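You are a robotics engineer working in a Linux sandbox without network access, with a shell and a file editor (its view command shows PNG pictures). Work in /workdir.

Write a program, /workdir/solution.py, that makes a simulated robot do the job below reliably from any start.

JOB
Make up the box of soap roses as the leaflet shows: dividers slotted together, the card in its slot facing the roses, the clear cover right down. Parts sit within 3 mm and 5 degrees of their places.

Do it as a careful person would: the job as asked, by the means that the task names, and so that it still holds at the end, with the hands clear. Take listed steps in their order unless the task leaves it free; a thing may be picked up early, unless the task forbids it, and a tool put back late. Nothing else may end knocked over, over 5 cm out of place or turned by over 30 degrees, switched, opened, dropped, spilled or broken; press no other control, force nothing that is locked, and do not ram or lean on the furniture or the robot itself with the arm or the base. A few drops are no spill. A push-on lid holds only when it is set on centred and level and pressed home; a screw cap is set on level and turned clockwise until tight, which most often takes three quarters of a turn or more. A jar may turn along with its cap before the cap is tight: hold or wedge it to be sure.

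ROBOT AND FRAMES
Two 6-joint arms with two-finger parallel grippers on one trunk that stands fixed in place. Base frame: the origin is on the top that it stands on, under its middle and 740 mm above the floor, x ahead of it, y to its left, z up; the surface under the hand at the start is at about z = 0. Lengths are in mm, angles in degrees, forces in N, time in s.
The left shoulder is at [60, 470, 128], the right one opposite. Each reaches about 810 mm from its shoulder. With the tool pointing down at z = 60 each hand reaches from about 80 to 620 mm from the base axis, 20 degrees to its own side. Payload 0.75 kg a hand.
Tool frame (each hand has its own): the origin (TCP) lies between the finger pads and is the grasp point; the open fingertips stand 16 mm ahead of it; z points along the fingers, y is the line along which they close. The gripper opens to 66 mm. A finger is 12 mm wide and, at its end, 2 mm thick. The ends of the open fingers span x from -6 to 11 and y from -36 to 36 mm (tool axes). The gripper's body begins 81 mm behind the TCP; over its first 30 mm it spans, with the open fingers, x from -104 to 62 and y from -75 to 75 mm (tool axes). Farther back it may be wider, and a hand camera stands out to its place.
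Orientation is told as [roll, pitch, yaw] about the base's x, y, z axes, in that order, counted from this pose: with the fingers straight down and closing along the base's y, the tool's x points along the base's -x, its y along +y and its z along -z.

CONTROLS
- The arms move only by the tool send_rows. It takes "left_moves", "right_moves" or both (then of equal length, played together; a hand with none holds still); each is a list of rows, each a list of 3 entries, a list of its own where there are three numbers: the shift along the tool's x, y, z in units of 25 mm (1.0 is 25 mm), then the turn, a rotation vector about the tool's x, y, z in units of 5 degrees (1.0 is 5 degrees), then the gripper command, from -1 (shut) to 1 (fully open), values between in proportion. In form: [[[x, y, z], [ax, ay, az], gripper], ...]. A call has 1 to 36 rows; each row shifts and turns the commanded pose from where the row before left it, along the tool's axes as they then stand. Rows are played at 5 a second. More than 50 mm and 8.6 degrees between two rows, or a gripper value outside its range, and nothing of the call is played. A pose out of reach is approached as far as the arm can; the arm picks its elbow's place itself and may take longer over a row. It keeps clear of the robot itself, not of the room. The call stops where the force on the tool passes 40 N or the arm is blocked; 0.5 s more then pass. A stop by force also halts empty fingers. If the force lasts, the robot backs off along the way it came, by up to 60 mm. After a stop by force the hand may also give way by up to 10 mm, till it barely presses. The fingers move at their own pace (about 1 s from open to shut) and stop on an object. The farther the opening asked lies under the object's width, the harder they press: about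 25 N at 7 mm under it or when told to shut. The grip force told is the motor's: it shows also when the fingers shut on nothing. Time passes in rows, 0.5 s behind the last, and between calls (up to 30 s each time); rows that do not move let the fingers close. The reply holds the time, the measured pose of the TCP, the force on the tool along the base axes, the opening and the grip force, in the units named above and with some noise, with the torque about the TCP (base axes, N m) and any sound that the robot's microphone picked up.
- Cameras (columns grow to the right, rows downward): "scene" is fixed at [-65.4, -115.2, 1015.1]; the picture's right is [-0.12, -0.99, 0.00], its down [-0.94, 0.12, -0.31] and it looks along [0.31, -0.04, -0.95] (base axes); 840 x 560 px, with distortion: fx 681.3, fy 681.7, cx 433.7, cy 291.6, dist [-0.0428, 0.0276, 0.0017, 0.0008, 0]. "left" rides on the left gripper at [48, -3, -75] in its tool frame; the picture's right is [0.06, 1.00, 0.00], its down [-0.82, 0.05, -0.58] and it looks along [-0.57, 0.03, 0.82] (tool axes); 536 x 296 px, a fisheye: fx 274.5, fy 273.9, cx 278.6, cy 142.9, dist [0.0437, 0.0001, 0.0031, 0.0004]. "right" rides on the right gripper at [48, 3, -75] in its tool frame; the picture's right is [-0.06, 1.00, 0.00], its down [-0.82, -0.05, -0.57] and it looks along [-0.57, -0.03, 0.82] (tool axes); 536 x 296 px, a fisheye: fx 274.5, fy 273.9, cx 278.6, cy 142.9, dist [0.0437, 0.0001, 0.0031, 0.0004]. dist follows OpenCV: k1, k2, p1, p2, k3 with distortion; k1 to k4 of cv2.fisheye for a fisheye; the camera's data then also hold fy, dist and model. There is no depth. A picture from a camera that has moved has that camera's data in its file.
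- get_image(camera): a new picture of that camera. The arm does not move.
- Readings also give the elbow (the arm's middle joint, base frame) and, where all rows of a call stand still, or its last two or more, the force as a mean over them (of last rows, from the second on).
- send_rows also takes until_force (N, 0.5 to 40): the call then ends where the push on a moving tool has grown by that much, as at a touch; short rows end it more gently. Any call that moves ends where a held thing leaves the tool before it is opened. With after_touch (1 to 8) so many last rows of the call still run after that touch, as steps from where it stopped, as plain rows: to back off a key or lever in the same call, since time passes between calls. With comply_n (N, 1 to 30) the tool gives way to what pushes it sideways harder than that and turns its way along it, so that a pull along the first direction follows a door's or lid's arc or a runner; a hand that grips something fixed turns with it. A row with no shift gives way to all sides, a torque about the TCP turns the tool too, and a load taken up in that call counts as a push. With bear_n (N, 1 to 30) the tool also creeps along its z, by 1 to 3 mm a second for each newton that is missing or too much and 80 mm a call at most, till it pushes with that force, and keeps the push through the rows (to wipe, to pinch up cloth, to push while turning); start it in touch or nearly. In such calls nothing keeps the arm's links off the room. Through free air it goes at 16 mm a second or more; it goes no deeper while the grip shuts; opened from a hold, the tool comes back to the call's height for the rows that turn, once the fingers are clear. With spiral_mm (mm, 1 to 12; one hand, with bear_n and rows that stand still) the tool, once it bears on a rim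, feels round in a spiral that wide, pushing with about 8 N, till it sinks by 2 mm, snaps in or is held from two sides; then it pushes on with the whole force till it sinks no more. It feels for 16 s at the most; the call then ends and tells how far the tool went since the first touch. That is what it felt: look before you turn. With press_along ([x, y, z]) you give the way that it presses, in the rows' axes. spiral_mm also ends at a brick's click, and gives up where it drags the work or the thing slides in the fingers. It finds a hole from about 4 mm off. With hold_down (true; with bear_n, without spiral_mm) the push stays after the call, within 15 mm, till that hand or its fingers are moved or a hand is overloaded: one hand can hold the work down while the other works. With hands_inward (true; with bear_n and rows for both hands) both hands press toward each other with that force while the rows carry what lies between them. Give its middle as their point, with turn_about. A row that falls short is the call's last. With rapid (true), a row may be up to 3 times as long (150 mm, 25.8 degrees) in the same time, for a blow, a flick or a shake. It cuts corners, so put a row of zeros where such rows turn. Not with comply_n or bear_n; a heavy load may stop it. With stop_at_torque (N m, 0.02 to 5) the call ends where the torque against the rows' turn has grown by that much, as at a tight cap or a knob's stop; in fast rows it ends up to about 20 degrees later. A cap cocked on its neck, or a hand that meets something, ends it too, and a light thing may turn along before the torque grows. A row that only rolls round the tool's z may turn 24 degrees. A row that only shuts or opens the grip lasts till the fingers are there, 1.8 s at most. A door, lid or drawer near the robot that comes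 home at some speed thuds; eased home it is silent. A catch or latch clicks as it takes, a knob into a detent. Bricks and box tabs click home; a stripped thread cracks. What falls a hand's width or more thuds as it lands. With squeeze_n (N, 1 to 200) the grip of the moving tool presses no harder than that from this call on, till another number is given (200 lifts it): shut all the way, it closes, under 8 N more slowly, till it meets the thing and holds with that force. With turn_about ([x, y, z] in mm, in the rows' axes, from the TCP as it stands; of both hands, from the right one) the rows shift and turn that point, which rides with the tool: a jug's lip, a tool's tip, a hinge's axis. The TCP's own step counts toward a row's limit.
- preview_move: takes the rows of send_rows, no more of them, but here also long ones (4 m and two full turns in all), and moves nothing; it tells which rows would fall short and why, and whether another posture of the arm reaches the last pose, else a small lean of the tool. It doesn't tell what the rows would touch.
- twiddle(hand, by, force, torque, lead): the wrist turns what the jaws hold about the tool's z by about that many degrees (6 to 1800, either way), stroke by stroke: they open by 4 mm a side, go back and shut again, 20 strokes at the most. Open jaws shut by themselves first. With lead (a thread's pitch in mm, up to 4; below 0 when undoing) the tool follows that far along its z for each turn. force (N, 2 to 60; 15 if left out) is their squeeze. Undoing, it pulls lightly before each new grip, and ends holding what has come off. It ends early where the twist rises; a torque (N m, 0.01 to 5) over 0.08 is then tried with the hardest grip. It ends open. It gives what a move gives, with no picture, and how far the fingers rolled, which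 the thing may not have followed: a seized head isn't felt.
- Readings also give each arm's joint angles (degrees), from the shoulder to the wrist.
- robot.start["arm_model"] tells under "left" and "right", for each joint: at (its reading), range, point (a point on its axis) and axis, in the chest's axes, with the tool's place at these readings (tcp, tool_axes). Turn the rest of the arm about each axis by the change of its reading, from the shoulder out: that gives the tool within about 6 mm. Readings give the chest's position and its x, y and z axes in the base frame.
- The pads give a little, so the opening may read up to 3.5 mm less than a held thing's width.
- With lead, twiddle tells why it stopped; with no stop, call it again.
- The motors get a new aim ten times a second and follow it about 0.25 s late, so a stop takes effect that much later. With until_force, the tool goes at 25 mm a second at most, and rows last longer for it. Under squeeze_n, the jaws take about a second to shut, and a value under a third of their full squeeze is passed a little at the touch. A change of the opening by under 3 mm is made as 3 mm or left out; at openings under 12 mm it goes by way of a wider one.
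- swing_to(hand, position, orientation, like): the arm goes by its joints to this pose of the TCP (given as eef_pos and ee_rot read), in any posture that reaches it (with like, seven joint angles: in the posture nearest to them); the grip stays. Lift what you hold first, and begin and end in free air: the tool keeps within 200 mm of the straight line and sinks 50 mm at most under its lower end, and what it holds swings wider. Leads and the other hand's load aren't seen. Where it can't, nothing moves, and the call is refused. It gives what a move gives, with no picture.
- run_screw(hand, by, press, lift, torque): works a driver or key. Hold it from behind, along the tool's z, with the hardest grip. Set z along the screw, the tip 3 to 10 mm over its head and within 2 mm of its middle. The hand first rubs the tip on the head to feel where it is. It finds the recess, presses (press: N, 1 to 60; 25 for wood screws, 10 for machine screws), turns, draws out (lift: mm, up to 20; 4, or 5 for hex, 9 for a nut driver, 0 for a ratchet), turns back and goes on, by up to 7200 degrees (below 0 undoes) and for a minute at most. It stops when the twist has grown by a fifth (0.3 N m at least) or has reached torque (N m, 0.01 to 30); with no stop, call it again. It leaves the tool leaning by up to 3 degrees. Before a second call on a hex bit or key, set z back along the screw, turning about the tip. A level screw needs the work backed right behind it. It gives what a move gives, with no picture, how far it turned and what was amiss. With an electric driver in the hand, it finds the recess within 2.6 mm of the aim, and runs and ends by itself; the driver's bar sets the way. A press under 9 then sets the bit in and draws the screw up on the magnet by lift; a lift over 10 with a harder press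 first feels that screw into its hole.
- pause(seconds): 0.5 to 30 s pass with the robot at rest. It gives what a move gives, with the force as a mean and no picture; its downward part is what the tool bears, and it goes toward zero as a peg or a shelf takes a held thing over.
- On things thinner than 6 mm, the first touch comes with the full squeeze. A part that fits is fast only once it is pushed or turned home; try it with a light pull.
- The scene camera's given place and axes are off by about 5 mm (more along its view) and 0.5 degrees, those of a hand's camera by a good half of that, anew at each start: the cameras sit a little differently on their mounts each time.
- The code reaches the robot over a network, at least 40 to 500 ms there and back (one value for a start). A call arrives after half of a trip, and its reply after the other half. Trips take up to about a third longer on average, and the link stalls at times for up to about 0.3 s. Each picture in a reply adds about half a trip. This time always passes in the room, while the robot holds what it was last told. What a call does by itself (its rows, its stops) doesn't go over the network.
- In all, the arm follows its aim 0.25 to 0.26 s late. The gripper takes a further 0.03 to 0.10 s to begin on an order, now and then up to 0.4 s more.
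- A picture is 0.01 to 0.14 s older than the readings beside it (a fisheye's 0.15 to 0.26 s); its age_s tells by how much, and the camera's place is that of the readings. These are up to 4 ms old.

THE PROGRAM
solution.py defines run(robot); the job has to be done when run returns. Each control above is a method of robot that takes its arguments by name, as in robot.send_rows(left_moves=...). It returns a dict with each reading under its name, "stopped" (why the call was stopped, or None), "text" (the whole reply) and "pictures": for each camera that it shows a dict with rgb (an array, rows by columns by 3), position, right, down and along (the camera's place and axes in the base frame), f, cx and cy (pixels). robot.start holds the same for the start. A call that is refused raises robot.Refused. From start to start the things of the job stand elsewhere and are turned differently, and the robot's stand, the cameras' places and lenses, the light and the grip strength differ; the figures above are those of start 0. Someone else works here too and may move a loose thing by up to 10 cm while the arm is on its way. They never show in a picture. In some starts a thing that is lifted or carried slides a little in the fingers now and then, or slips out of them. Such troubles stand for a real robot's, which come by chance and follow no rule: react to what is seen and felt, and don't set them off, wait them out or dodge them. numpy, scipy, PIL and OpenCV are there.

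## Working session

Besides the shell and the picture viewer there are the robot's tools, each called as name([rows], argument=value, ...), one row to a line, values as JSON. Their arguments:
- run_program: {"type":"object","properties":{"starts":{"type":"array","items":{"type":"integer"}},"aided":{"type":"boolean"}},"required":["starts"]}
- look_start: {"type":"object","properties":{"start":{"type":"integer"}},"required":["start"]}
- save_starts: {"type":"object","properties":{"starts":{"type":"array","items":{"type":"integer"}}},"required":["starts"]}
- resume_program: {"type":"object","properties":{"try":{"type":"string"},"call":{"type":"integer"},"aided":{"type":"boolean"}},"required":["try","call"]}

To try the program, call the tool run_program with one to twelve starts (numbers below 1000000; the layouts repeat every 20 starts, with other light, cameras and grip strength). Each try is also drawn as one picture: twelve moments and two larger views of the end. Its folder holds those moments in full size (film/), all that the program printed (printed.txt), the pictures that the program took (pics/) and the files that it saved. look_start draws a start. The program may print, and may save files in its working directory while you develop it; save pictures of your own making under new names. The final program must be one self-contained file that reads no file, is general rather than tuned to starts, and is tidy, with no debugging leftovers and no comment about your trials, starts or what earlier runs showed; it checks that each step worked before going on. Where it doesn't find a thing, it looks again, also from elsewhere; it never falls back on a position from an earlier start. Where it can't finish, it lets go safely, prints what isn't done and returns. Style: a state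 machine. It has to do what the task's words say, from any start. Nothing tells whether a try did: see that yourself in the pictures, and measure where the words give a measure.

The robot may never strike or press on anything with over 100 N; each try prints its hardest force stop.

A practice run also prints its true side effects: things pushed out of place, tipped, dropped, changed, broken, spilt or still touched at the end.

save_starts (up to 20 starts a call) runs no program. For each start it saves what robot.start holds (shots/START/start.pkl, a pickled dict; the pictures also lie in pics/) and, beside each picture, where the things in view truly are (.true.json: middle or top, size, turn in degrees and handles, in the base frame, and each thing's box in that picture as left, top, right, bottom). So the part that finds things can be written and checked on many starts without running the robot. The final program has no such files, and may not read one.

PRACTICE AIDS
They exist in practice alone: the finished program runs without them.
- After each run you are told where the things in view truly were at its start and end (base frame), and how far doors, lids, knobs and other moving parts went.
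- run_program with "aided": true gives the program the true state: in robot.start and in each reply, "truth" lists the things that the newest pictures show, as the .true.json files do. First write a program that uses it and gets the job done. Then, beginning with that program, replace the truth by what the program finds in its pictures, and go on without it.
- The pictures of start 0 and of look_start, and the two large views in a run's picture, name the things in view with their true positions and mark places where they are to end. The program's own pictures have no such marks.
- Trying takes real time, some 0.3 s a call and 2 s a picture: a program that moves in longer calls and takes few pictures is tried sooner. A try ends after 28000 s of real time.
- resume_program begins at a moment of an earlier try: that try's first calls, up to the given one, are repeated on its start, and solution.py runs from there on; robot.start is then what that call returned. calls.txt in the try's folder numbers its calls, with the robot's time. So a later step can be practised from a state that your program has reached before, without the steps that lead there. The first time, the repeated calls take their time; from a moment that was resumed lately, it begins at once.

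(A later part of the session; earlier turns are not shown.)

View /workdir/runs/017_start0/film.png

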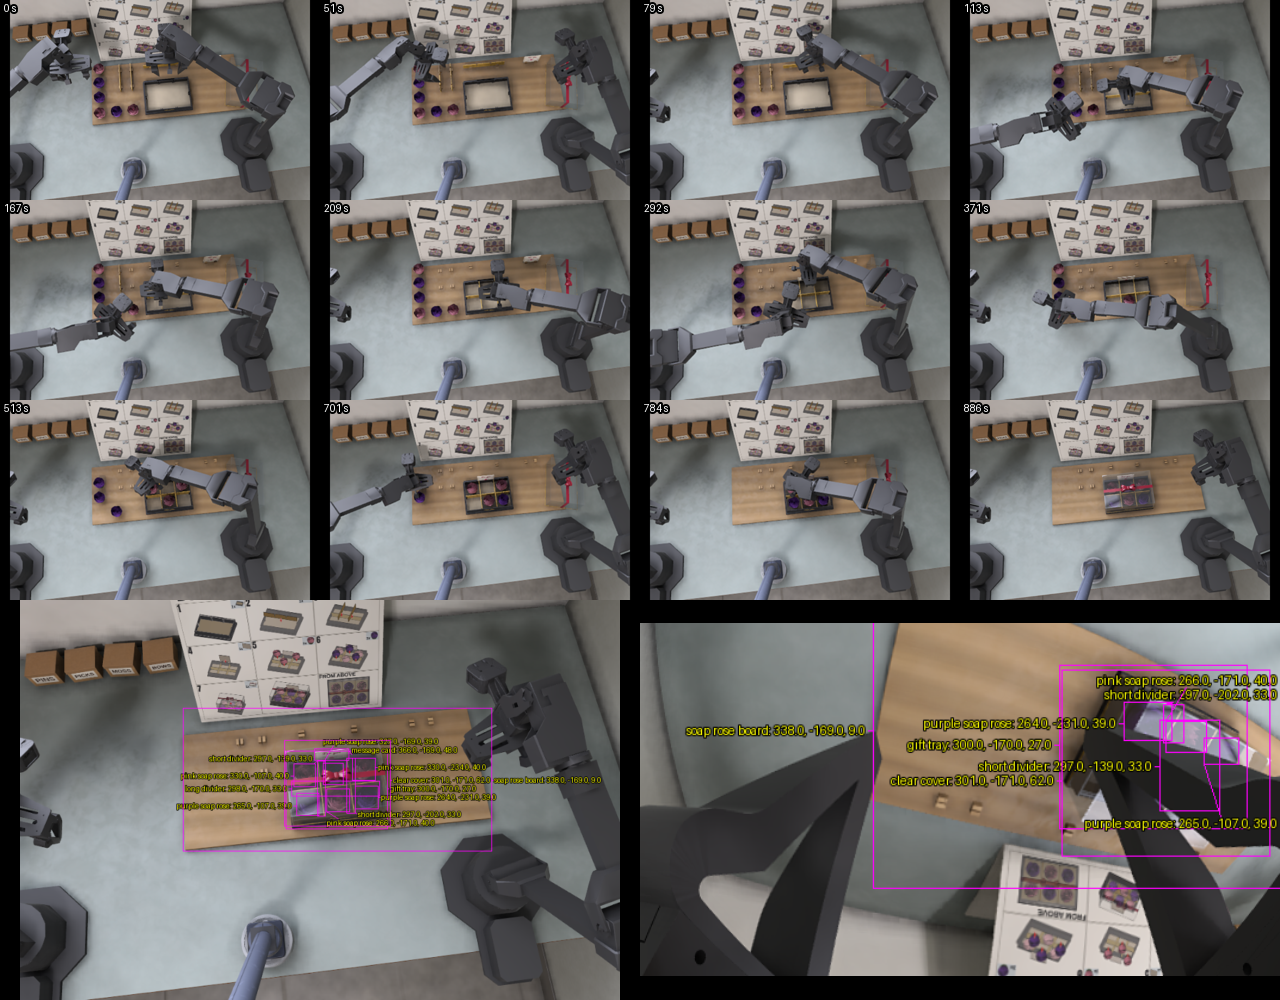

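```bash
cd /workdir && wc -l src/*.py dev/*.py && cat src/j_job.py
```

```text
   200 src/a_geometry.py
   229 src/b_models.py
   110 src/c_vision.py
   268 src/d_world.py
   117 src/e_search.py
   116 src/f_arm.py
   119 src/g_bench.py
   204 src/h_lookout.py
   127 src/i_plan.py
   331 src/j_job.py
    54 dev/ba.py
    16 dev/base.py
     6 dev/build.py
    34 dev/cam.py
     9 dev/chan.py
  1821 dev/core.py
     5 dev/ed.py
    24 dev/edge.py
    53 dev/fit_finger.py
    87 dev/fit_tray.py
    45 dev/head.py
    22 dev/kin.py
    18 dev/load.py
    12 dev/mont.py
    16 dev/off.py
    10 dev/pics.py
    54 dev/rec.py
    42 dev/replay.py
    24 dev/t1.py
     7 dev/t10.py
    11 dev/t11.py
    22 dev/t2.py
    37 dev/t3.py
    29 dev/t4.py
    23 dev/t5.py
    23 dev/t6.py
    24 dev/t7.py
    17 dev/t8.py
    21 dev/t9.py
    16 dev/tab.py
    17 dev/track.py
    18 dev/viz.py
    13 dev/x_fric.py
     4 dev/x_job.py
    37 dev/x_long.py
    21 dev/x_look.py
    19 dev/x_survey.py
     8 dev/zoom.py
  4540 total


# ---------------------------------------------------------------- the job

MOST_TROUBLES = 7       # with one part
NUDGE = STANDING * 1.0  # how far the tray may be pushed as a part goes in


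def slack(name):
    """How a part may shift and turn in the fingers."""
    if is_rose(name):
        return np.r_[2, 0.8, 1.2, 0, 0, 0]
    return np.r_[2, 1, 2, 3, 4, 4] if name == "cover" else np.r_[2, 0.5, 2, 1.5, 3, 0.6]


def play(name):
    """How a part may shift and turn as it is let go."""
    if is_rose(name):
        return np.r_[3, 3, 0.7, 0, 0, 0]
    return np.r_[1, 1, 2, 1, 1, 0.7] if name == "cover" else np.r_[1, 1, 2, 2, 1.5, 0.7]


class Job(Planner):
    """The state machine: each state is a method that returns the next state."""

    def __init__(self, robot):
        super().__init__(robot)
        self.refused = robot.Refused
        self.seats = {}         # the parts that are in, with their seats
        self.task = None
        self.watchers = []      # the arms whose cameras look at the seat
        self.tray_lost = True
        self.last_seen = []     # where the missing parts last were
        self.troubles, self.corrections = collections.Counter(), collections.Counter()
        self.trouble = None

    def run(self):
        state = self.search
        while state:
            say("==", state.__name__)  #D
            try:
                state = state()
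            except (Trouble, self.refused) as trouble:
                self.trouble = trouble
                say("!!", trouble)  #D
                state = self.recover

    @property
    def handling(self):
        return HANDLING[KIND[self.task.name]]

    @property
    def waiting(self):
        return [name for name in KIND if name not in self.seats]

    # ------------------------------------------------------------ states

    def search(self):
        """Finds the tray and whatever part is missing."""
        self.unknown = TALLEST
        if self.tray_lost:
            self.find_tray()
            self.tray_lost = False
        if any(self.held(hand) for hand in HANDS):
            self.unknown = BOARD_TOP + 10
            return self.carry if self.task.direct else self.relay
        if self.missing():
            self.survey(self.last_seen)
        if not self.clips:
            self.inspect("right", "long divider")
            T = self.standing("long divider")
            self.board = T @ turn(z=180 * (T[0, 1] < 0))
            self.clips = [(self.world.pose(name), SHAPES[name]) for name in KIND
                          if not is_rose(name) and name != "cover"]
        self.last_seen, self.unknown = [], BOARD_TOP + 10
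        return self.choose

    def choose(self):
        """Settles on the next part, its seat, the hand and the grip."""
        if not self.waiting:
            return self.finish
        kind = KIND[self.waiting[0]]
        names = [name for name in self.waiting if KIND[name] == kind]
        seats = [seat for seat in STEPS[kind][1] if not any(seat is taken for taken in self.seats.values())]
        for name in names:
            place = apply(inverse(self.world.pose("tray")), self.spot(name))[:2]
            if (np.abs(place) < (INNER, POCKET + 5)).all():
                names, seats = [name], [min(seats, key=lambda seat: norm(seat[:2, 3] - place))]
                break
        self.task = self.plan(names, seats)
        return self.pick

    def pick(self):
        """Grips the part and lifts it."""
        world, task, handling, name = self.world, self.task, self.handling, self.task.name
        arm = self.take_turn(task.hand)
        self.inspect(task.hand, name)
        _, spin = self.stance(arm, self.gauge(arm, [name]), self.standing(name), handling, task.grip,
                              handling.approach)
        if spin is None:
            raise Trouble(f"the {name} cannot be gripped as planned")

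        def target(height):
            return raised(self.standing(name) @ spin @ task.grip, height)

        arm.jaws = handling.approach
        self.travel(arm, target(HOVER))
        if self.confirm([arm.picture()], name, STANDING * 0.5) is False:
            raise Lost(name)
        report("before grip", world, name)  #D
        arm.move(target(20), speed=GENTLE)
        arm.settle(target(20), within=1.0)
        self.lower(arm, target, (9, 0), free=True)
        arm.settle(target(0), within=1.5, tries=2)
        say("at grip", arm.miss(target(0)))  #D
        arm.set_jaws(0, squeeze_n=handling.squeeze)
        say("shut", arm.opening, arm.miss(target(0)))  #D
        if not handling.holds(arm.opening):
            self.withdraw(arm, handling.approach)
            raise Lost(name)
        off = twist(task.grip @ inverse(arm.tool) @ self.standing(name) @ spin)
        world.put(name, inverse(task.grip) @ pose6(off * (1, 0, 1, 0, 1, 0)), slack(name) * 0.4, task.hand)
        self.lift(arm, 25)
        self.confirm([arm.picture()], name)
        report("lifted", world, name)  #D
        return self.carry if task.direct else self.relay

    def relay(self):
        """Sets a rose down where the other hand can take it."""
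        task = self.task
        arm = self.take_turn(task.hand)
        T = self.relay_place(task)
        say("relay at", T[:3, 3])  #D
        self.set_down(arm, T)
        return self.choose

    def carry(self):
        """Brings the part over its seat, and has the other camera watch."""
        task, handling, name = self.task, self.handling, self.task.name
        arm = self.take_turn(task.hand)
        _, spin = self.stance(arm, self.gauge(arm, load=False), self.world.pose("tray") @ task.seat, handling,
                              task.grip, handling.release)
        if spin is None:
            raise OutOfReach(f"the {name} cannot be brought to its seat")
        task.end = task.seat @ spin
        self.travel(arm, self.over_seat(80 if name == "cover" else handling.entry + 22))
        self.watchers = [arm] if is_rose(name) else [*self.watch(arm), arm]
        self.sight(slack(name))
        return self.insert

    def insert(self):
        """Lowers the part into its seat and lets go when it is down."""
        handling, name, arm = self.handling, self.task.name, self.arms[self.task.hand]
        foot, entry = self.world.grip(name)[:3, 3], handling.entry
        arm.move(self.over_seat(entry + 9), speed=GENTLE)
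        arm.settle(self.over_seat(entry + 9), foot, 1.0, 3)
        self.sight(slack(name) * 0.3)
        self.lower(arm, self.over_seat, [entry + 3], free=True)
        arm.settle(self.over_seat(entry + 3), foot)
        heights = np.linspace(entry - 2, -1, 6)
        self.lower(arm, self.over_seat, heights[:3], free=is_rose(name))
        if not is_rose(name):
            self.sight(slack(name) * 0.5, NUDGE, self.watchers[:1])
            if self.misfit(name, raised(self.task.end, heights[2])) > 7.5:
                raise Trouble(f"the {name} has caught on an edge")
        self.lower(arm, self.over_seat, heights[3:5], free=is_rose(name))
        for depth in (1, 3.5, 6):
            self.lower(arm, self.over_seat, [-depth])
            if arm.miss(self.over_seat(0), foot)[2] < 0.7:
                break
        if not is_rose(name):
            self.sight(slack(name) * 0.5, NUDGE)
            if self.misfit(name, self.task.end) > 5:
                raise Trouble(f"the {name} does not go right down")
        self.world.put(name, inverse(self.world.pose("tray")) @ self.world.pose(name), play(name), "tray")
        self.withdraw(arm, handling.release)
        return self.check

    def check(self):
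        """Measures how the part sits now that it is free."""
        task, name = self.task, self.task.name
        self.arms[task.hand].set_jaws(FULL_OPENING)
        self.sight(play(name), NUDGE)
        if self.sits(name, task.end):
            self.seats[name] = task.seat
        return self.review if self.waiting == ["cover"] and name != "cover" else self.choose

    def review(self):
        """Measures all the roses once more before the cover goes on."""
        centre = self.spot("tray")
        pictures = [self.view(nearer_hand(centre), centre, 240, 0)]
        self.track(pictures, "tray", NUDGE)
        pictures.append(self.second_view(nearer_hand(centre), centre, 240, 0))
        self.track(pictures[1:], "tray", NUDGE * 0.2)
        for name in filter(is_rose, KIND):
            if self.confirm(pictures, name, play(name) * 0.4) is False:
                raise Lost(name)
            report("review", self.world, name)  #D
            if not self.sits(name, self.seats[name]):
                del self.seats[name]
        return self.choose

    def recover(self):
        """Backs off after a trouble, and notes what has to be looked for."""
        name = self.task.name if self.task else None
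        self.troubles[name] += 1
        lost = [self.trouble.name] if isinstance(self.trouble, Lost) else []
        arm = self.arms[self.task.hand] if self.task else None
        if arm and self.held(arm.hand):
            lost = [other for other in lost if other != name] if self.handling.holds(arm.opening) else [name]
        for other in lost:
            if other == "tray":
                self.tray_lost = True
            else:
                self.last_seen.append(self.spot(other) * (1, 1, 0))
                self.world.forget(other)
                self.seats.pop(other, None)
        if arm and arm.tool[2, 3] < 150:
            with contextlib.suppress(Trouble, self.refused):
                self.lift(arm, 30)
        return self.search if self.troubles[name] < MOST_TROUBLES else self.finish

    def finish(self):
        """Puts down what is still in a hand, takes the hands away, and tells what is not done."""
        for hand, arm in self.arms.items():
            with contextlib.suppress(Trouble, self.refused):
                if self.held(hand):
                    self.put_aside(self.take_turn(hand))
        for hand in HANDS:
            with contextlib.suppress(Trouble, self.refused):
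                self.park(hand)
        print(f"Not done: {', '.join(self.waiting)} ({self.trouble})." if self.waiting else "The box is made up.")

    # ------------------------------------------------------------ measuring

    def inspect(self, hand, name):
        picture = self.close_up(hand, name, self.world.pose(name))
        if self.world.holders[name] == "tray":
            self.track([picture], "tray", NUDGE)
        self.track([picture], name, STANDING * 2)

    def track(self, pictures, name, shift):
        if not self.confirm(pictures, name, shift):
            raise Lost(name)

    def sight(self, shift, tray_shift=NUDGE * 0.3, arms=None):
        """Measures the tray and the task's part afresh."""
        pictures = [arm.picture() for arm in arms or self.watchers]
        self.track(pictures, "tray", tray_shift)
        self.track(pictures, self.task.name, shift)
        report("sight", self.world, self.task.name)  #D

    def watch(self, arm):
        """Brings the other hand's camera to where it sees the part go in, if there is such a place."""
        watcher, T = self.arms[OTHER[arm.hand]], self.world.pose("tray") @ self.task.seat
        point = apply(T, middle(self.task.name) + (0, 0, 15))
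        way = point - watcher.chain.shoulder
        yaws = np.degrees(np.arctan2(way[1], way[0])) + np.arange(-70, 71, 10)
        watcher.jaws = FULL_OPENING
        for least in (30, 15):
            with contextlib.suppress(OutOfReach):
                oblique = yaws[np.abs(wrap(yaws - heading(T), 180)) > least]
                self.travel(watcher, self.view_pose(watcher, point, 300, 60, oblique, 15), 15)
                return [watcher]
        return []

    def misfit(self, name, seat):
        """How far a part's foot is at the most from where a seat in the tray would have it."""
        T = inverse(self.world.pose("tray")) @ self.world.pose(name)
        if is_rose(name):
            return norm(((T - seat)[:3, 3]) * (1, 1, 0.5))
        foot = SHAPES[name].underside()
        return norm(apply(T, foot) - apply(seat, foot)).max()

    def sits(self, name, seat):
        """Whether a part is near enough to its seat; a part that is not counts as a correction to be made."""
        misfit, count = self.misfit(name, seat), self.corrections[name]
        say("misfit", name, misfit)  #D
        if misfit < (2.0 + 0.3 * count if is_rose(name) else 3.2):
            return True
        self.corrections[name] += 1
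        if count >= 3:
            raise Trouble(f"the {name} does not sit in its place")
        return False

    # ------------------------------------------------------------ moving a part

    def over_seat(self, height):
        """The tool's pose that holds the task's part so high above its seat."""
        return self.world.pose("tray") @ raised(self.task.end, height) @ inverse(self.world.grip(self.task.name))

    @staticmethod
    def lower(arm, target, heights, free=False):
        for height in heights:
            stopped = arm.move(target(height), speed=SLOW, free=free)
            say("down", height, arm.miss(target(height))[:3].round(1))  #D
            if stopped or arm.miss(target(height))[2] > 10:
                raise Trouble(f"the {arm.hand} hand is held up on its way down")

    def lift(self, arm, height, speed=SLOW):
        T = self.above(arm, arm.tool, arm.tool[2, 3] + height, np.inf)
        if T is None or arm.move(T, speed=speed, free=speed > SLOW):
            raise Trouble(f"the {arm.hand} hand did not come up freely")

    def withdraw(self, arm, opening):
        arm.set_jaws(opening)
        self.lift(arm, 12)
        self.lift(arm, 35, GENTLE)

    def set_down(self, arm, T):
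        name = self.held(arm.hand)
        down = T @ inverse(self.world.grip(name))
        self.travel(arm, raised(down, 25))
        self.lower(arm, lambda height: raised(down, height), (12, 4, -2))
        self.world.put(name, T, doubt(name))
        self.withdraw(arm, HANDLING[KIND[name]].approach)

    def put_aside(self, arm):
        """Sets what the hand holds on the roomiest part of the board that it reaches."""
        name = self.held(arm.hand)
        grid, room = self.free_places(name)
        gap = self.gauge(arm, load=False)
        for point in grid[np.argsort(-room)[:400:8]]:
            _, spin = self.stance(arm, gap, pose(point), self.handling, self.task.grip, self.handling.approach)
            if spin is not None:
                return self.set_down(arm, pose(point) @ spin)
        raise OutOfReach(f"there is no place to put the {name} down")


def run(robot):
    Job(robot).run()
```

```bash
cd /workdir && cat src/h_lookout.py src/i_plan.py
```

```text
# ---------------------------------------------------------------- finding and measuring the things

SURVEY = [("right", tool_pose((230, -160, 240), 0, -15)), ("right", tool_pose((250, -340, 250), 0, -15)),
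          ("right", tool_pose((300, -290, 260), -90, -15)), ("right", tool_pose((300, -130, 230), 70)),
          ("left", tool_pose((230, 130, 240), 0, -15)), ("left", tool_pose((330, 290, 240), -80, -10)),
          ("left", tool_pose((240, 0, 230), -20, -5)), ("left", tool_pose((230, 260, 250), 0, -15)),
          ("right", tool_pose((230, -460, 260), 0, -15)), ("right", tool_pose((300, -400, 250), 110, -15))]
LEAST_RATING = {"cover": 0.45}


def is_rose(name):
    return isinstance(SHAPES[name], Rose)


def doubt(name):
    """How far a part may be from where a search puts it: plates lean, the cover may tilt."""
    if is_rose(name):
        return np.r_[5, 5, 0.3, 0, 0, 0]
    return np.r_[5, 5, 3, 2.5, 2.5, 3] if name == "cover" else np.r_[5, 5, 0.2, 2.5, 0.1, 3]


def middle(name):
    return np.array([0, 0, {"tray": FLOOR, "cover": 55, "card": 30}.get(name, 20)])


def nearer_hand(point):
    return "left" if point[1] > 0 else "right"


class Lookout(Bench):
    """Searches for things with the hand cameras and keeps their poses up to date."""

    def __init__(self, robot):
        super().__init__(robot)
        self.calibrated = set()
        self.first_pictures = {hand: Picture(robot.start["pictures"][hand], hand, arm.joints, arm.opening)
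                               for hand, arm in self.arms.items()}

    def spot(self, name):
        return apply(self.world.pose(name), middle(name))

    def shoot(self, arm, T):
        if not self.held(arm.hand):
            arm.jaws = FULL_OPENING
        self.travel(arm, T)
        picture = arm.picture()
        if arm.hand in self.first_pictures:
            fit = self.world.find_mount([self.first_pictures.pop(arm.hand), picture])
            say("mount", arm.hand, fit, self.world.x[self.world.slots[arm.hand][12:18]])  #D
        elif self.world.sigma(arm.hand)[12:15].max() > 0.08 and arm.opening > FULL_OPENING - 2:
            self.world.fit(picture, [None], 6)
        return picture

    def view(self, hand, point, distance, slant, yaws=ALL_ROUND):
        arm = self.take_turn(hand)
        return self.shoot(arm, self.view_pose(arm, point, distance, slant, yaws))

    def second_view(self, hand, point, distance, slant):
        """A view from another side than the one that the hand has now."""
        yaw = heading(self.arms[hand].tool @ DOWN)
        for turns in ((-110, -80, -50, 50, 80, 110), (-30, -15, 15, 30)):
            with contextlib.suppress(OutOfReach):
                return self.view(hand, point, distance, slant, yaw + np.array(turns))
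        return self.view(hand, point, distance, slant)

    def confirm(self, pictures, name, slack=None, guess=None):
        """Fits a thing, which may have shifted by the slack or more, to pictures; tells whether it is there."""
        for scale in (0,) if slack is None else (1, 4):
            twin, total = self.world.clone(), Fit()
            if scale:
                twin.loosen(name, slack * scale)
            for picture in pictures:
                twin.loosen(picture.hand, np.full(6, 0.25 * (scale > 1)))
                total += twin.fit(picture, [name], 16 + 2 * scale, guess)[name]
                say("", show=(twin, picture, [name]))  #D
            say("confirm", name, total.there, total, *[f"x{scale}"] * (scale > 1))  #D
            if total.there:
                self.world.adopt(twin)
                break
        for picture in pictures:
            self.world.register(picture)
        return total.there

    def tray_in(self, picture, near, half):
        self.world.register(picture)
        rating, guess = search_tray(picture, near, half)
        say("tray search", rating, twist(guess)[[0, 1, 5]])  #D
        return guess if rating > 0.6 else None

    def measure_tray(self, hand, near):
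        """Looks for the tray round a place and tells its front from its back; says whether that worked."""
        first = self.view(hand, near, 320, 8)
        guess = self.tray_in(first, near, 210)
        if guess is None:
            return False
        second = self.second_view(hand, guess[:3, 3], 270, 12)
        twin = self.world.clone()
        best, turned = twin.choose([first, second], "tray", [guess, guess @ turn(z=180)], STANDING * 40)
        say("tray", best, "|", turned, twist(twin.pose("tray"))[[0, 1, 5]], show=(twin, second, ["tray"]))  #D
        if not best.there or best.merit < turned.merit + 0.05:
            return False
        self.world.adopt(twin)
        self.calibrated.add(hand)
        return True

    def find_tray(self):
        """Searches for the tray with the free hands: where it last was, and then all over the bench."""
        hands = [hand for hand in HANDS if not self.held(hand)]
        if "tray" in self.world.anchors:
            near = self.spot("tray")
            for hand in sorted(hands, key=lambda hand: hand != nearer_hand(near)):
                with contextlib.suppress(OutOfReach):
                    if self.measure_tray(hand, near):
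                        return
        for hand, T in SURVEY:
            guess = self.tray_in(self.shoot(self.take_turn(hand), T), (300, -130), 300) if hand in hands else None
            with contextlib.suppress(OutOfReach):
                if guess is not None and self.measure_tray(hand, guess[:3, 3]):
                    return
        raise Lost("tray")

    def calibrate(self, hand):
        """Has the arm's errors measured against the tray before the arm is first relied on."""
        for slant in (10, 25):
            if hand in self.calibrated:
                return
            picture = self.view(hand, self.spot("tray"), 320, slant)
            guess = self.tray_in(picture, self.spot("tray"), 180)
            if guess is None:
                continue
            if abs(wrap(heading(guess) - heading(self.world.pose("tray")))) > 90:
                guess = guess @ turn(z=180)
            if norm(guess[:2, 3] - self.spot("tray")[:2]) < 45 and self.confirm([picture], "tray", guess=guess):
                if self.confirm([self.second_view(hand, self.spot("tray"), 270, 20)], "tray", STANDING * 0.1):
                    self.calibrated.add(hand)
        if hand not in self.calibrated:
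            raise Lost("tray")

    def missing(self):
        return [name for name in KIND if name not in self.world.anchors]

    def recognise(self, pictures):
        """Puts the missing parts where these pictures show them; returns the weak matches."""
        world, hints = self.world, []
        for picture in pictures:
            world.register(picture)

        def vacant(places):
            points = np.c_[places, np.full(len(places), BOARD_TOP + 20)]
            free = (places[:, 0] > 70) & (self.before_leaflet(points) > -30) & (np.abs(places[:, 1]) < 700)
            for other in world.anchors:
                if SHAPES[other].colour in (STEPS[kind][0].colour, "red"):
                    free &= SHAPES[other].distance(apply(inverse(world.pose(other)), points)) > 15
            return free

        for kind in sorted(STEPS, key=lambda kind: kind != "cover"):
            names = [name for name in self.missing() if KIND[name] == kind]
            for name, (rating, T) in zip(names, PATTERNS[kind].search(pictures, vacant, len(names)) if names else []):
                say("search", name, rating, twist(T)[[0, 1, 5]], off_truth(name, T))  #D
                if rating > LEAST_RATING.get(kind, 0.7):
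                    beside = is_rose(name) and bool(self.clips) and self.on_board(T[:3, 3]) < 0
                    world.put(name, raised(T, -BOARD_TOP * beside), doubt(name))
                elif rating > 0.15:
                    hints.append((name, T))
        return hints

    def close_up(self, hand, name, T):
        """A picture of a part at T from the side on which it shows best."""
        if is_rose(name):
            return self.view(hand, apply(T, middle(name)), 190, 10)
        sideways = np.r_[45:136:22.5] if name == "card" else np.r_[45:136:22.5, 225:316:22.5]
        for yaws in (heading(T) + sideways, ALL_ROUND):
            with contextlib.suppress(OutOfReach):
                return self.view(hand, apply(T, middle(name)), 320 if name == "cover" else 230, 35, yaws)
        raise OutOfReach(f"the {hand} camera cannot get a view of the {name}")

    def look_round(self, places):
        """Pictures of the places given and then of the whole bench, each with whether enough has been seen."""
        for place in places:
            with contextlib.suppress(OutOfReach):
                yield self.view(nearer_hand(place), place, 330, 10), False
                yield self.second_view(nearer_hand(place), place, 300, 25), True
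        for count, (hand, T) in enumerate(SURVEY, 1):
            self.calibrate(hand)
            yield self.shoot(self.take_turn(hand), T), count >= 6

    def survey(self, places=()):
        """Looks till all parts are found, and takes a closer look where one might be."""
        pictures, visited = [], []
        for picture, enough in self.look_round(places):
            pictures.append(picture)
            self.confirm([picture], "tray", STANDING * 0.1)
            for name, T in self.recognise(pictures) if enough else ():
                if name in self.missing() and all(norm(T[:3, 3] - other) > 30 for other in visited):
                    visited.append(T[:3, 3])
                    with contextlib.suppress(OutOfReach):
                        close = self.close_up(nearer_hand(T[:3, 3]), name, T)
                        pictures.append(close)
                        self.recognise([close])
            if not self.missing():
                return
        raise Trouble("not found: " + ", ".join(self.missing()))


# ---------------------------------------------------------------- choosing hands and grips

def pinch(along, height, lean):
    """The tool's pose on a part, with the fingertips at that place."""
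    return tool_pose((along, 0, height), 0, lean) @ pose(-FINGER_TIP)


def plate_grips(height, offsets, facings=(0,)):
    return [(abs(along) / 35 + (along > 0) * 0.5 + (lean / 25) ** 2, turn(z=facing) @ pinch(along, height, lean))
            for along, lean, facing in itertools.product(offsets, (0, 10, 20, 30), facings)]


def middle_grips(height):
    return [((lean / 16) ** 2, pinch(0, height, lean)) for lean in (0, 12, 24)]


@dataclass
class Handling:
    grips: list         # (cost, the tool's pose on the part)
    spins: tuple        # the turns that leave the part looking the same
    width: float        # between the pads
    approach: float     # the opening before it is gripped
    release: float      # the opening that lets it go
    entry: float        # how high above its seat it first meets the box
    squeeze: float = 200

    def holds(self, opening):
        """Whether shut jaws with this opening have the part between them."""
        return 0.7 * self.width - 0.9 < opening < 1.2 * self.width + 3


ROSE = Handling(middle_grips(22), tuple(range(0, 360, 15)), 46, 58, 52, 28, 5)
HANDLING = {
    "long divider": Handling(plate_grips(15.5, (0, -15, -46)), (0, 180), 2, 22, 12, 25.5),
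    "short divider": Handling(plate_grips(15.5, (-17, -28, -40, 17)), (0, 180), 2, 22, 12, 28),
    "card": Handling(plate_grips(43, (0,), (0, 180)), (0,), 1, 22, 10, 25.5),
    "pink rose": ROSE,
    "purple rose": ROSE,
    "cover": Handling(middle_grips(COVER_TOP + 3), (0, 180), 14, 40, 30, 26),
}
HOVER = 40.0
DETOUR = 3.5    # the cost of passing a part from one hand to the other


@dataclass
class Task:
    name: str
    seat: np.ndarray
    hand: str
    grip: np.ndarray
    direct: bool                # else it is passed to the other hand
    end: np.ndarray = None      # the seat, turned the way in which the part goes in


class Planner(Lookout):
    """Works out which hand takes which part to which seat, and with what grip."""

    def stance(self, arm, gap, T, handling, grip, opening):
        """The handiest way to hold a part that stands at T: its cost, and the spin that it takes."""
        options = []
        for spin in handling.spins if norm((T[:3, 3] - arm.chain.shoulder)[:2]) < 760 else ():
            tool = T @ turn(z=spin) @ grip
            cost = self.strain(arm, raised(tool, HOVER))
            if cost < np.inf and (room := gap(tool, opening)) > 0.5:
                options.append((cost + max(0, 6 - room) ** 2 / 9, turn(z=spin)))
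        return min(options, key=lambda option: option[0], default=(np.inf, None))

    def costs(self, hand, T, handling, opening, skip):
        arm = self.arms[hand]
        gap = self.gauge(arm, [*skip, *HANDS], load=False)
        return np.array([self.stance(arm, gap, T, handling, grip, opening)[0] for _, grip in handling.grips])

    def standing(self, name):
        """A part's pose as it is to be gripped: a plate that leans in its clips counts as upright."""
        T = self.world.pose(name)
        if name == "cover":
            return T
        return pose(apply(T, (0, 0, 4)) - (0, 0, 4), (0, 0, heading(T)))

    def plan(self, names, seats):
        """The first task of the best pairing of like parts with seats."""
        handling, tray = HANDLING[KIND[names[0]]], self.world.pose("tray")
        own = np.array([cost for cost, _ in handling.grips])
        picks = {(hand, name): own + self.costs(hand, self.standing(name), handling, handling.approach, [name])
                 for hand in HANDS for name in names}
        places = {(hand, i): self.costs(hand, tray @ seat, handling, handling.release, names)
                  for hand in HANDS for i, seat in enumerate(seats)}

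        def best(name, i):
            options = []
            for hand, direct in itertools.product(HANDS, (True, False)):
                rest = places[hand, i] if direct else (own + places[OTHER[hand], i]).min() + DETOUR
                total = picks[hand, name] + rest
                if direct or handling is ROSE:
                    options.append((total.min(), Task(name, seats[i], hand, handling.grips[total.argmin()][1], direct)))
            return min(options, key=lambda option: option[0])

        pairings = ([best(name, i) for i, name in enumerate(order)] for order in itertools.permutations(names))
        pairing = min(pairings, key=lambda tasks: sum(min(cost, 30) for cost, _ in tasks))
        cost, task = min(pairing, key=lambda option: option[0])
        say("plan", cost, task.name, task.seat[:2, 3], task.hand, twist(task.grip @ pose(FINGER_TIP) @ DOWN), task.direct)  #D
        if cost == np.inf:
            raise OutOfReach(f"no hand can bring the {task.name} to its seat")
        return task

    def free_places(self, name):
        """Points of the board, and the room that there is round each for a part."""
        grid = apply(self.board, lattice(np.arange(-300, 301, 10), np.arange(-220, 11, 10), [8]))
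        solids = [(self.world.pose(other), SHAPES[other]) for other in self.world.anchors if other != name]
        room = np.min([shape.distance(apply(inverse(T), grid)) for T, shape in solids + self.clips], 0)
        return grid - (0, 0, 8), room

    def relay_place(self, task):
        """A free place on the board at which both hands can hold a rose."""
        arm = self.arms[task.hand]
        grid, room = self.free_places(task.name)
        reach = np.max([norm((grid - self.arms[hand].chain.shoulder)[:, :2]) for hand in HANDS], 0)
        penalty = np.maximum(0, reach - 530) + 3 * np.maximum(0, 50 - room) + 1e3 * (room < 33)
        gap = self.gauge(arm, load=False)
        for point in grid[np.argsort(penalty)[:min(20, (penalty < 1e3).sum())]]:
            T = pose(point)
            cost, spin = self.stance(arm, gap, T, ROSE, task.grip, ROSE.approach)
            if cost + self.costs(OTHER[task.hand], T, ROSE, ROSE.approach, [task.name]).min() < 6:
                return T @ spin
        raise OutOfReach("there is no free place to pass a rose on")
```

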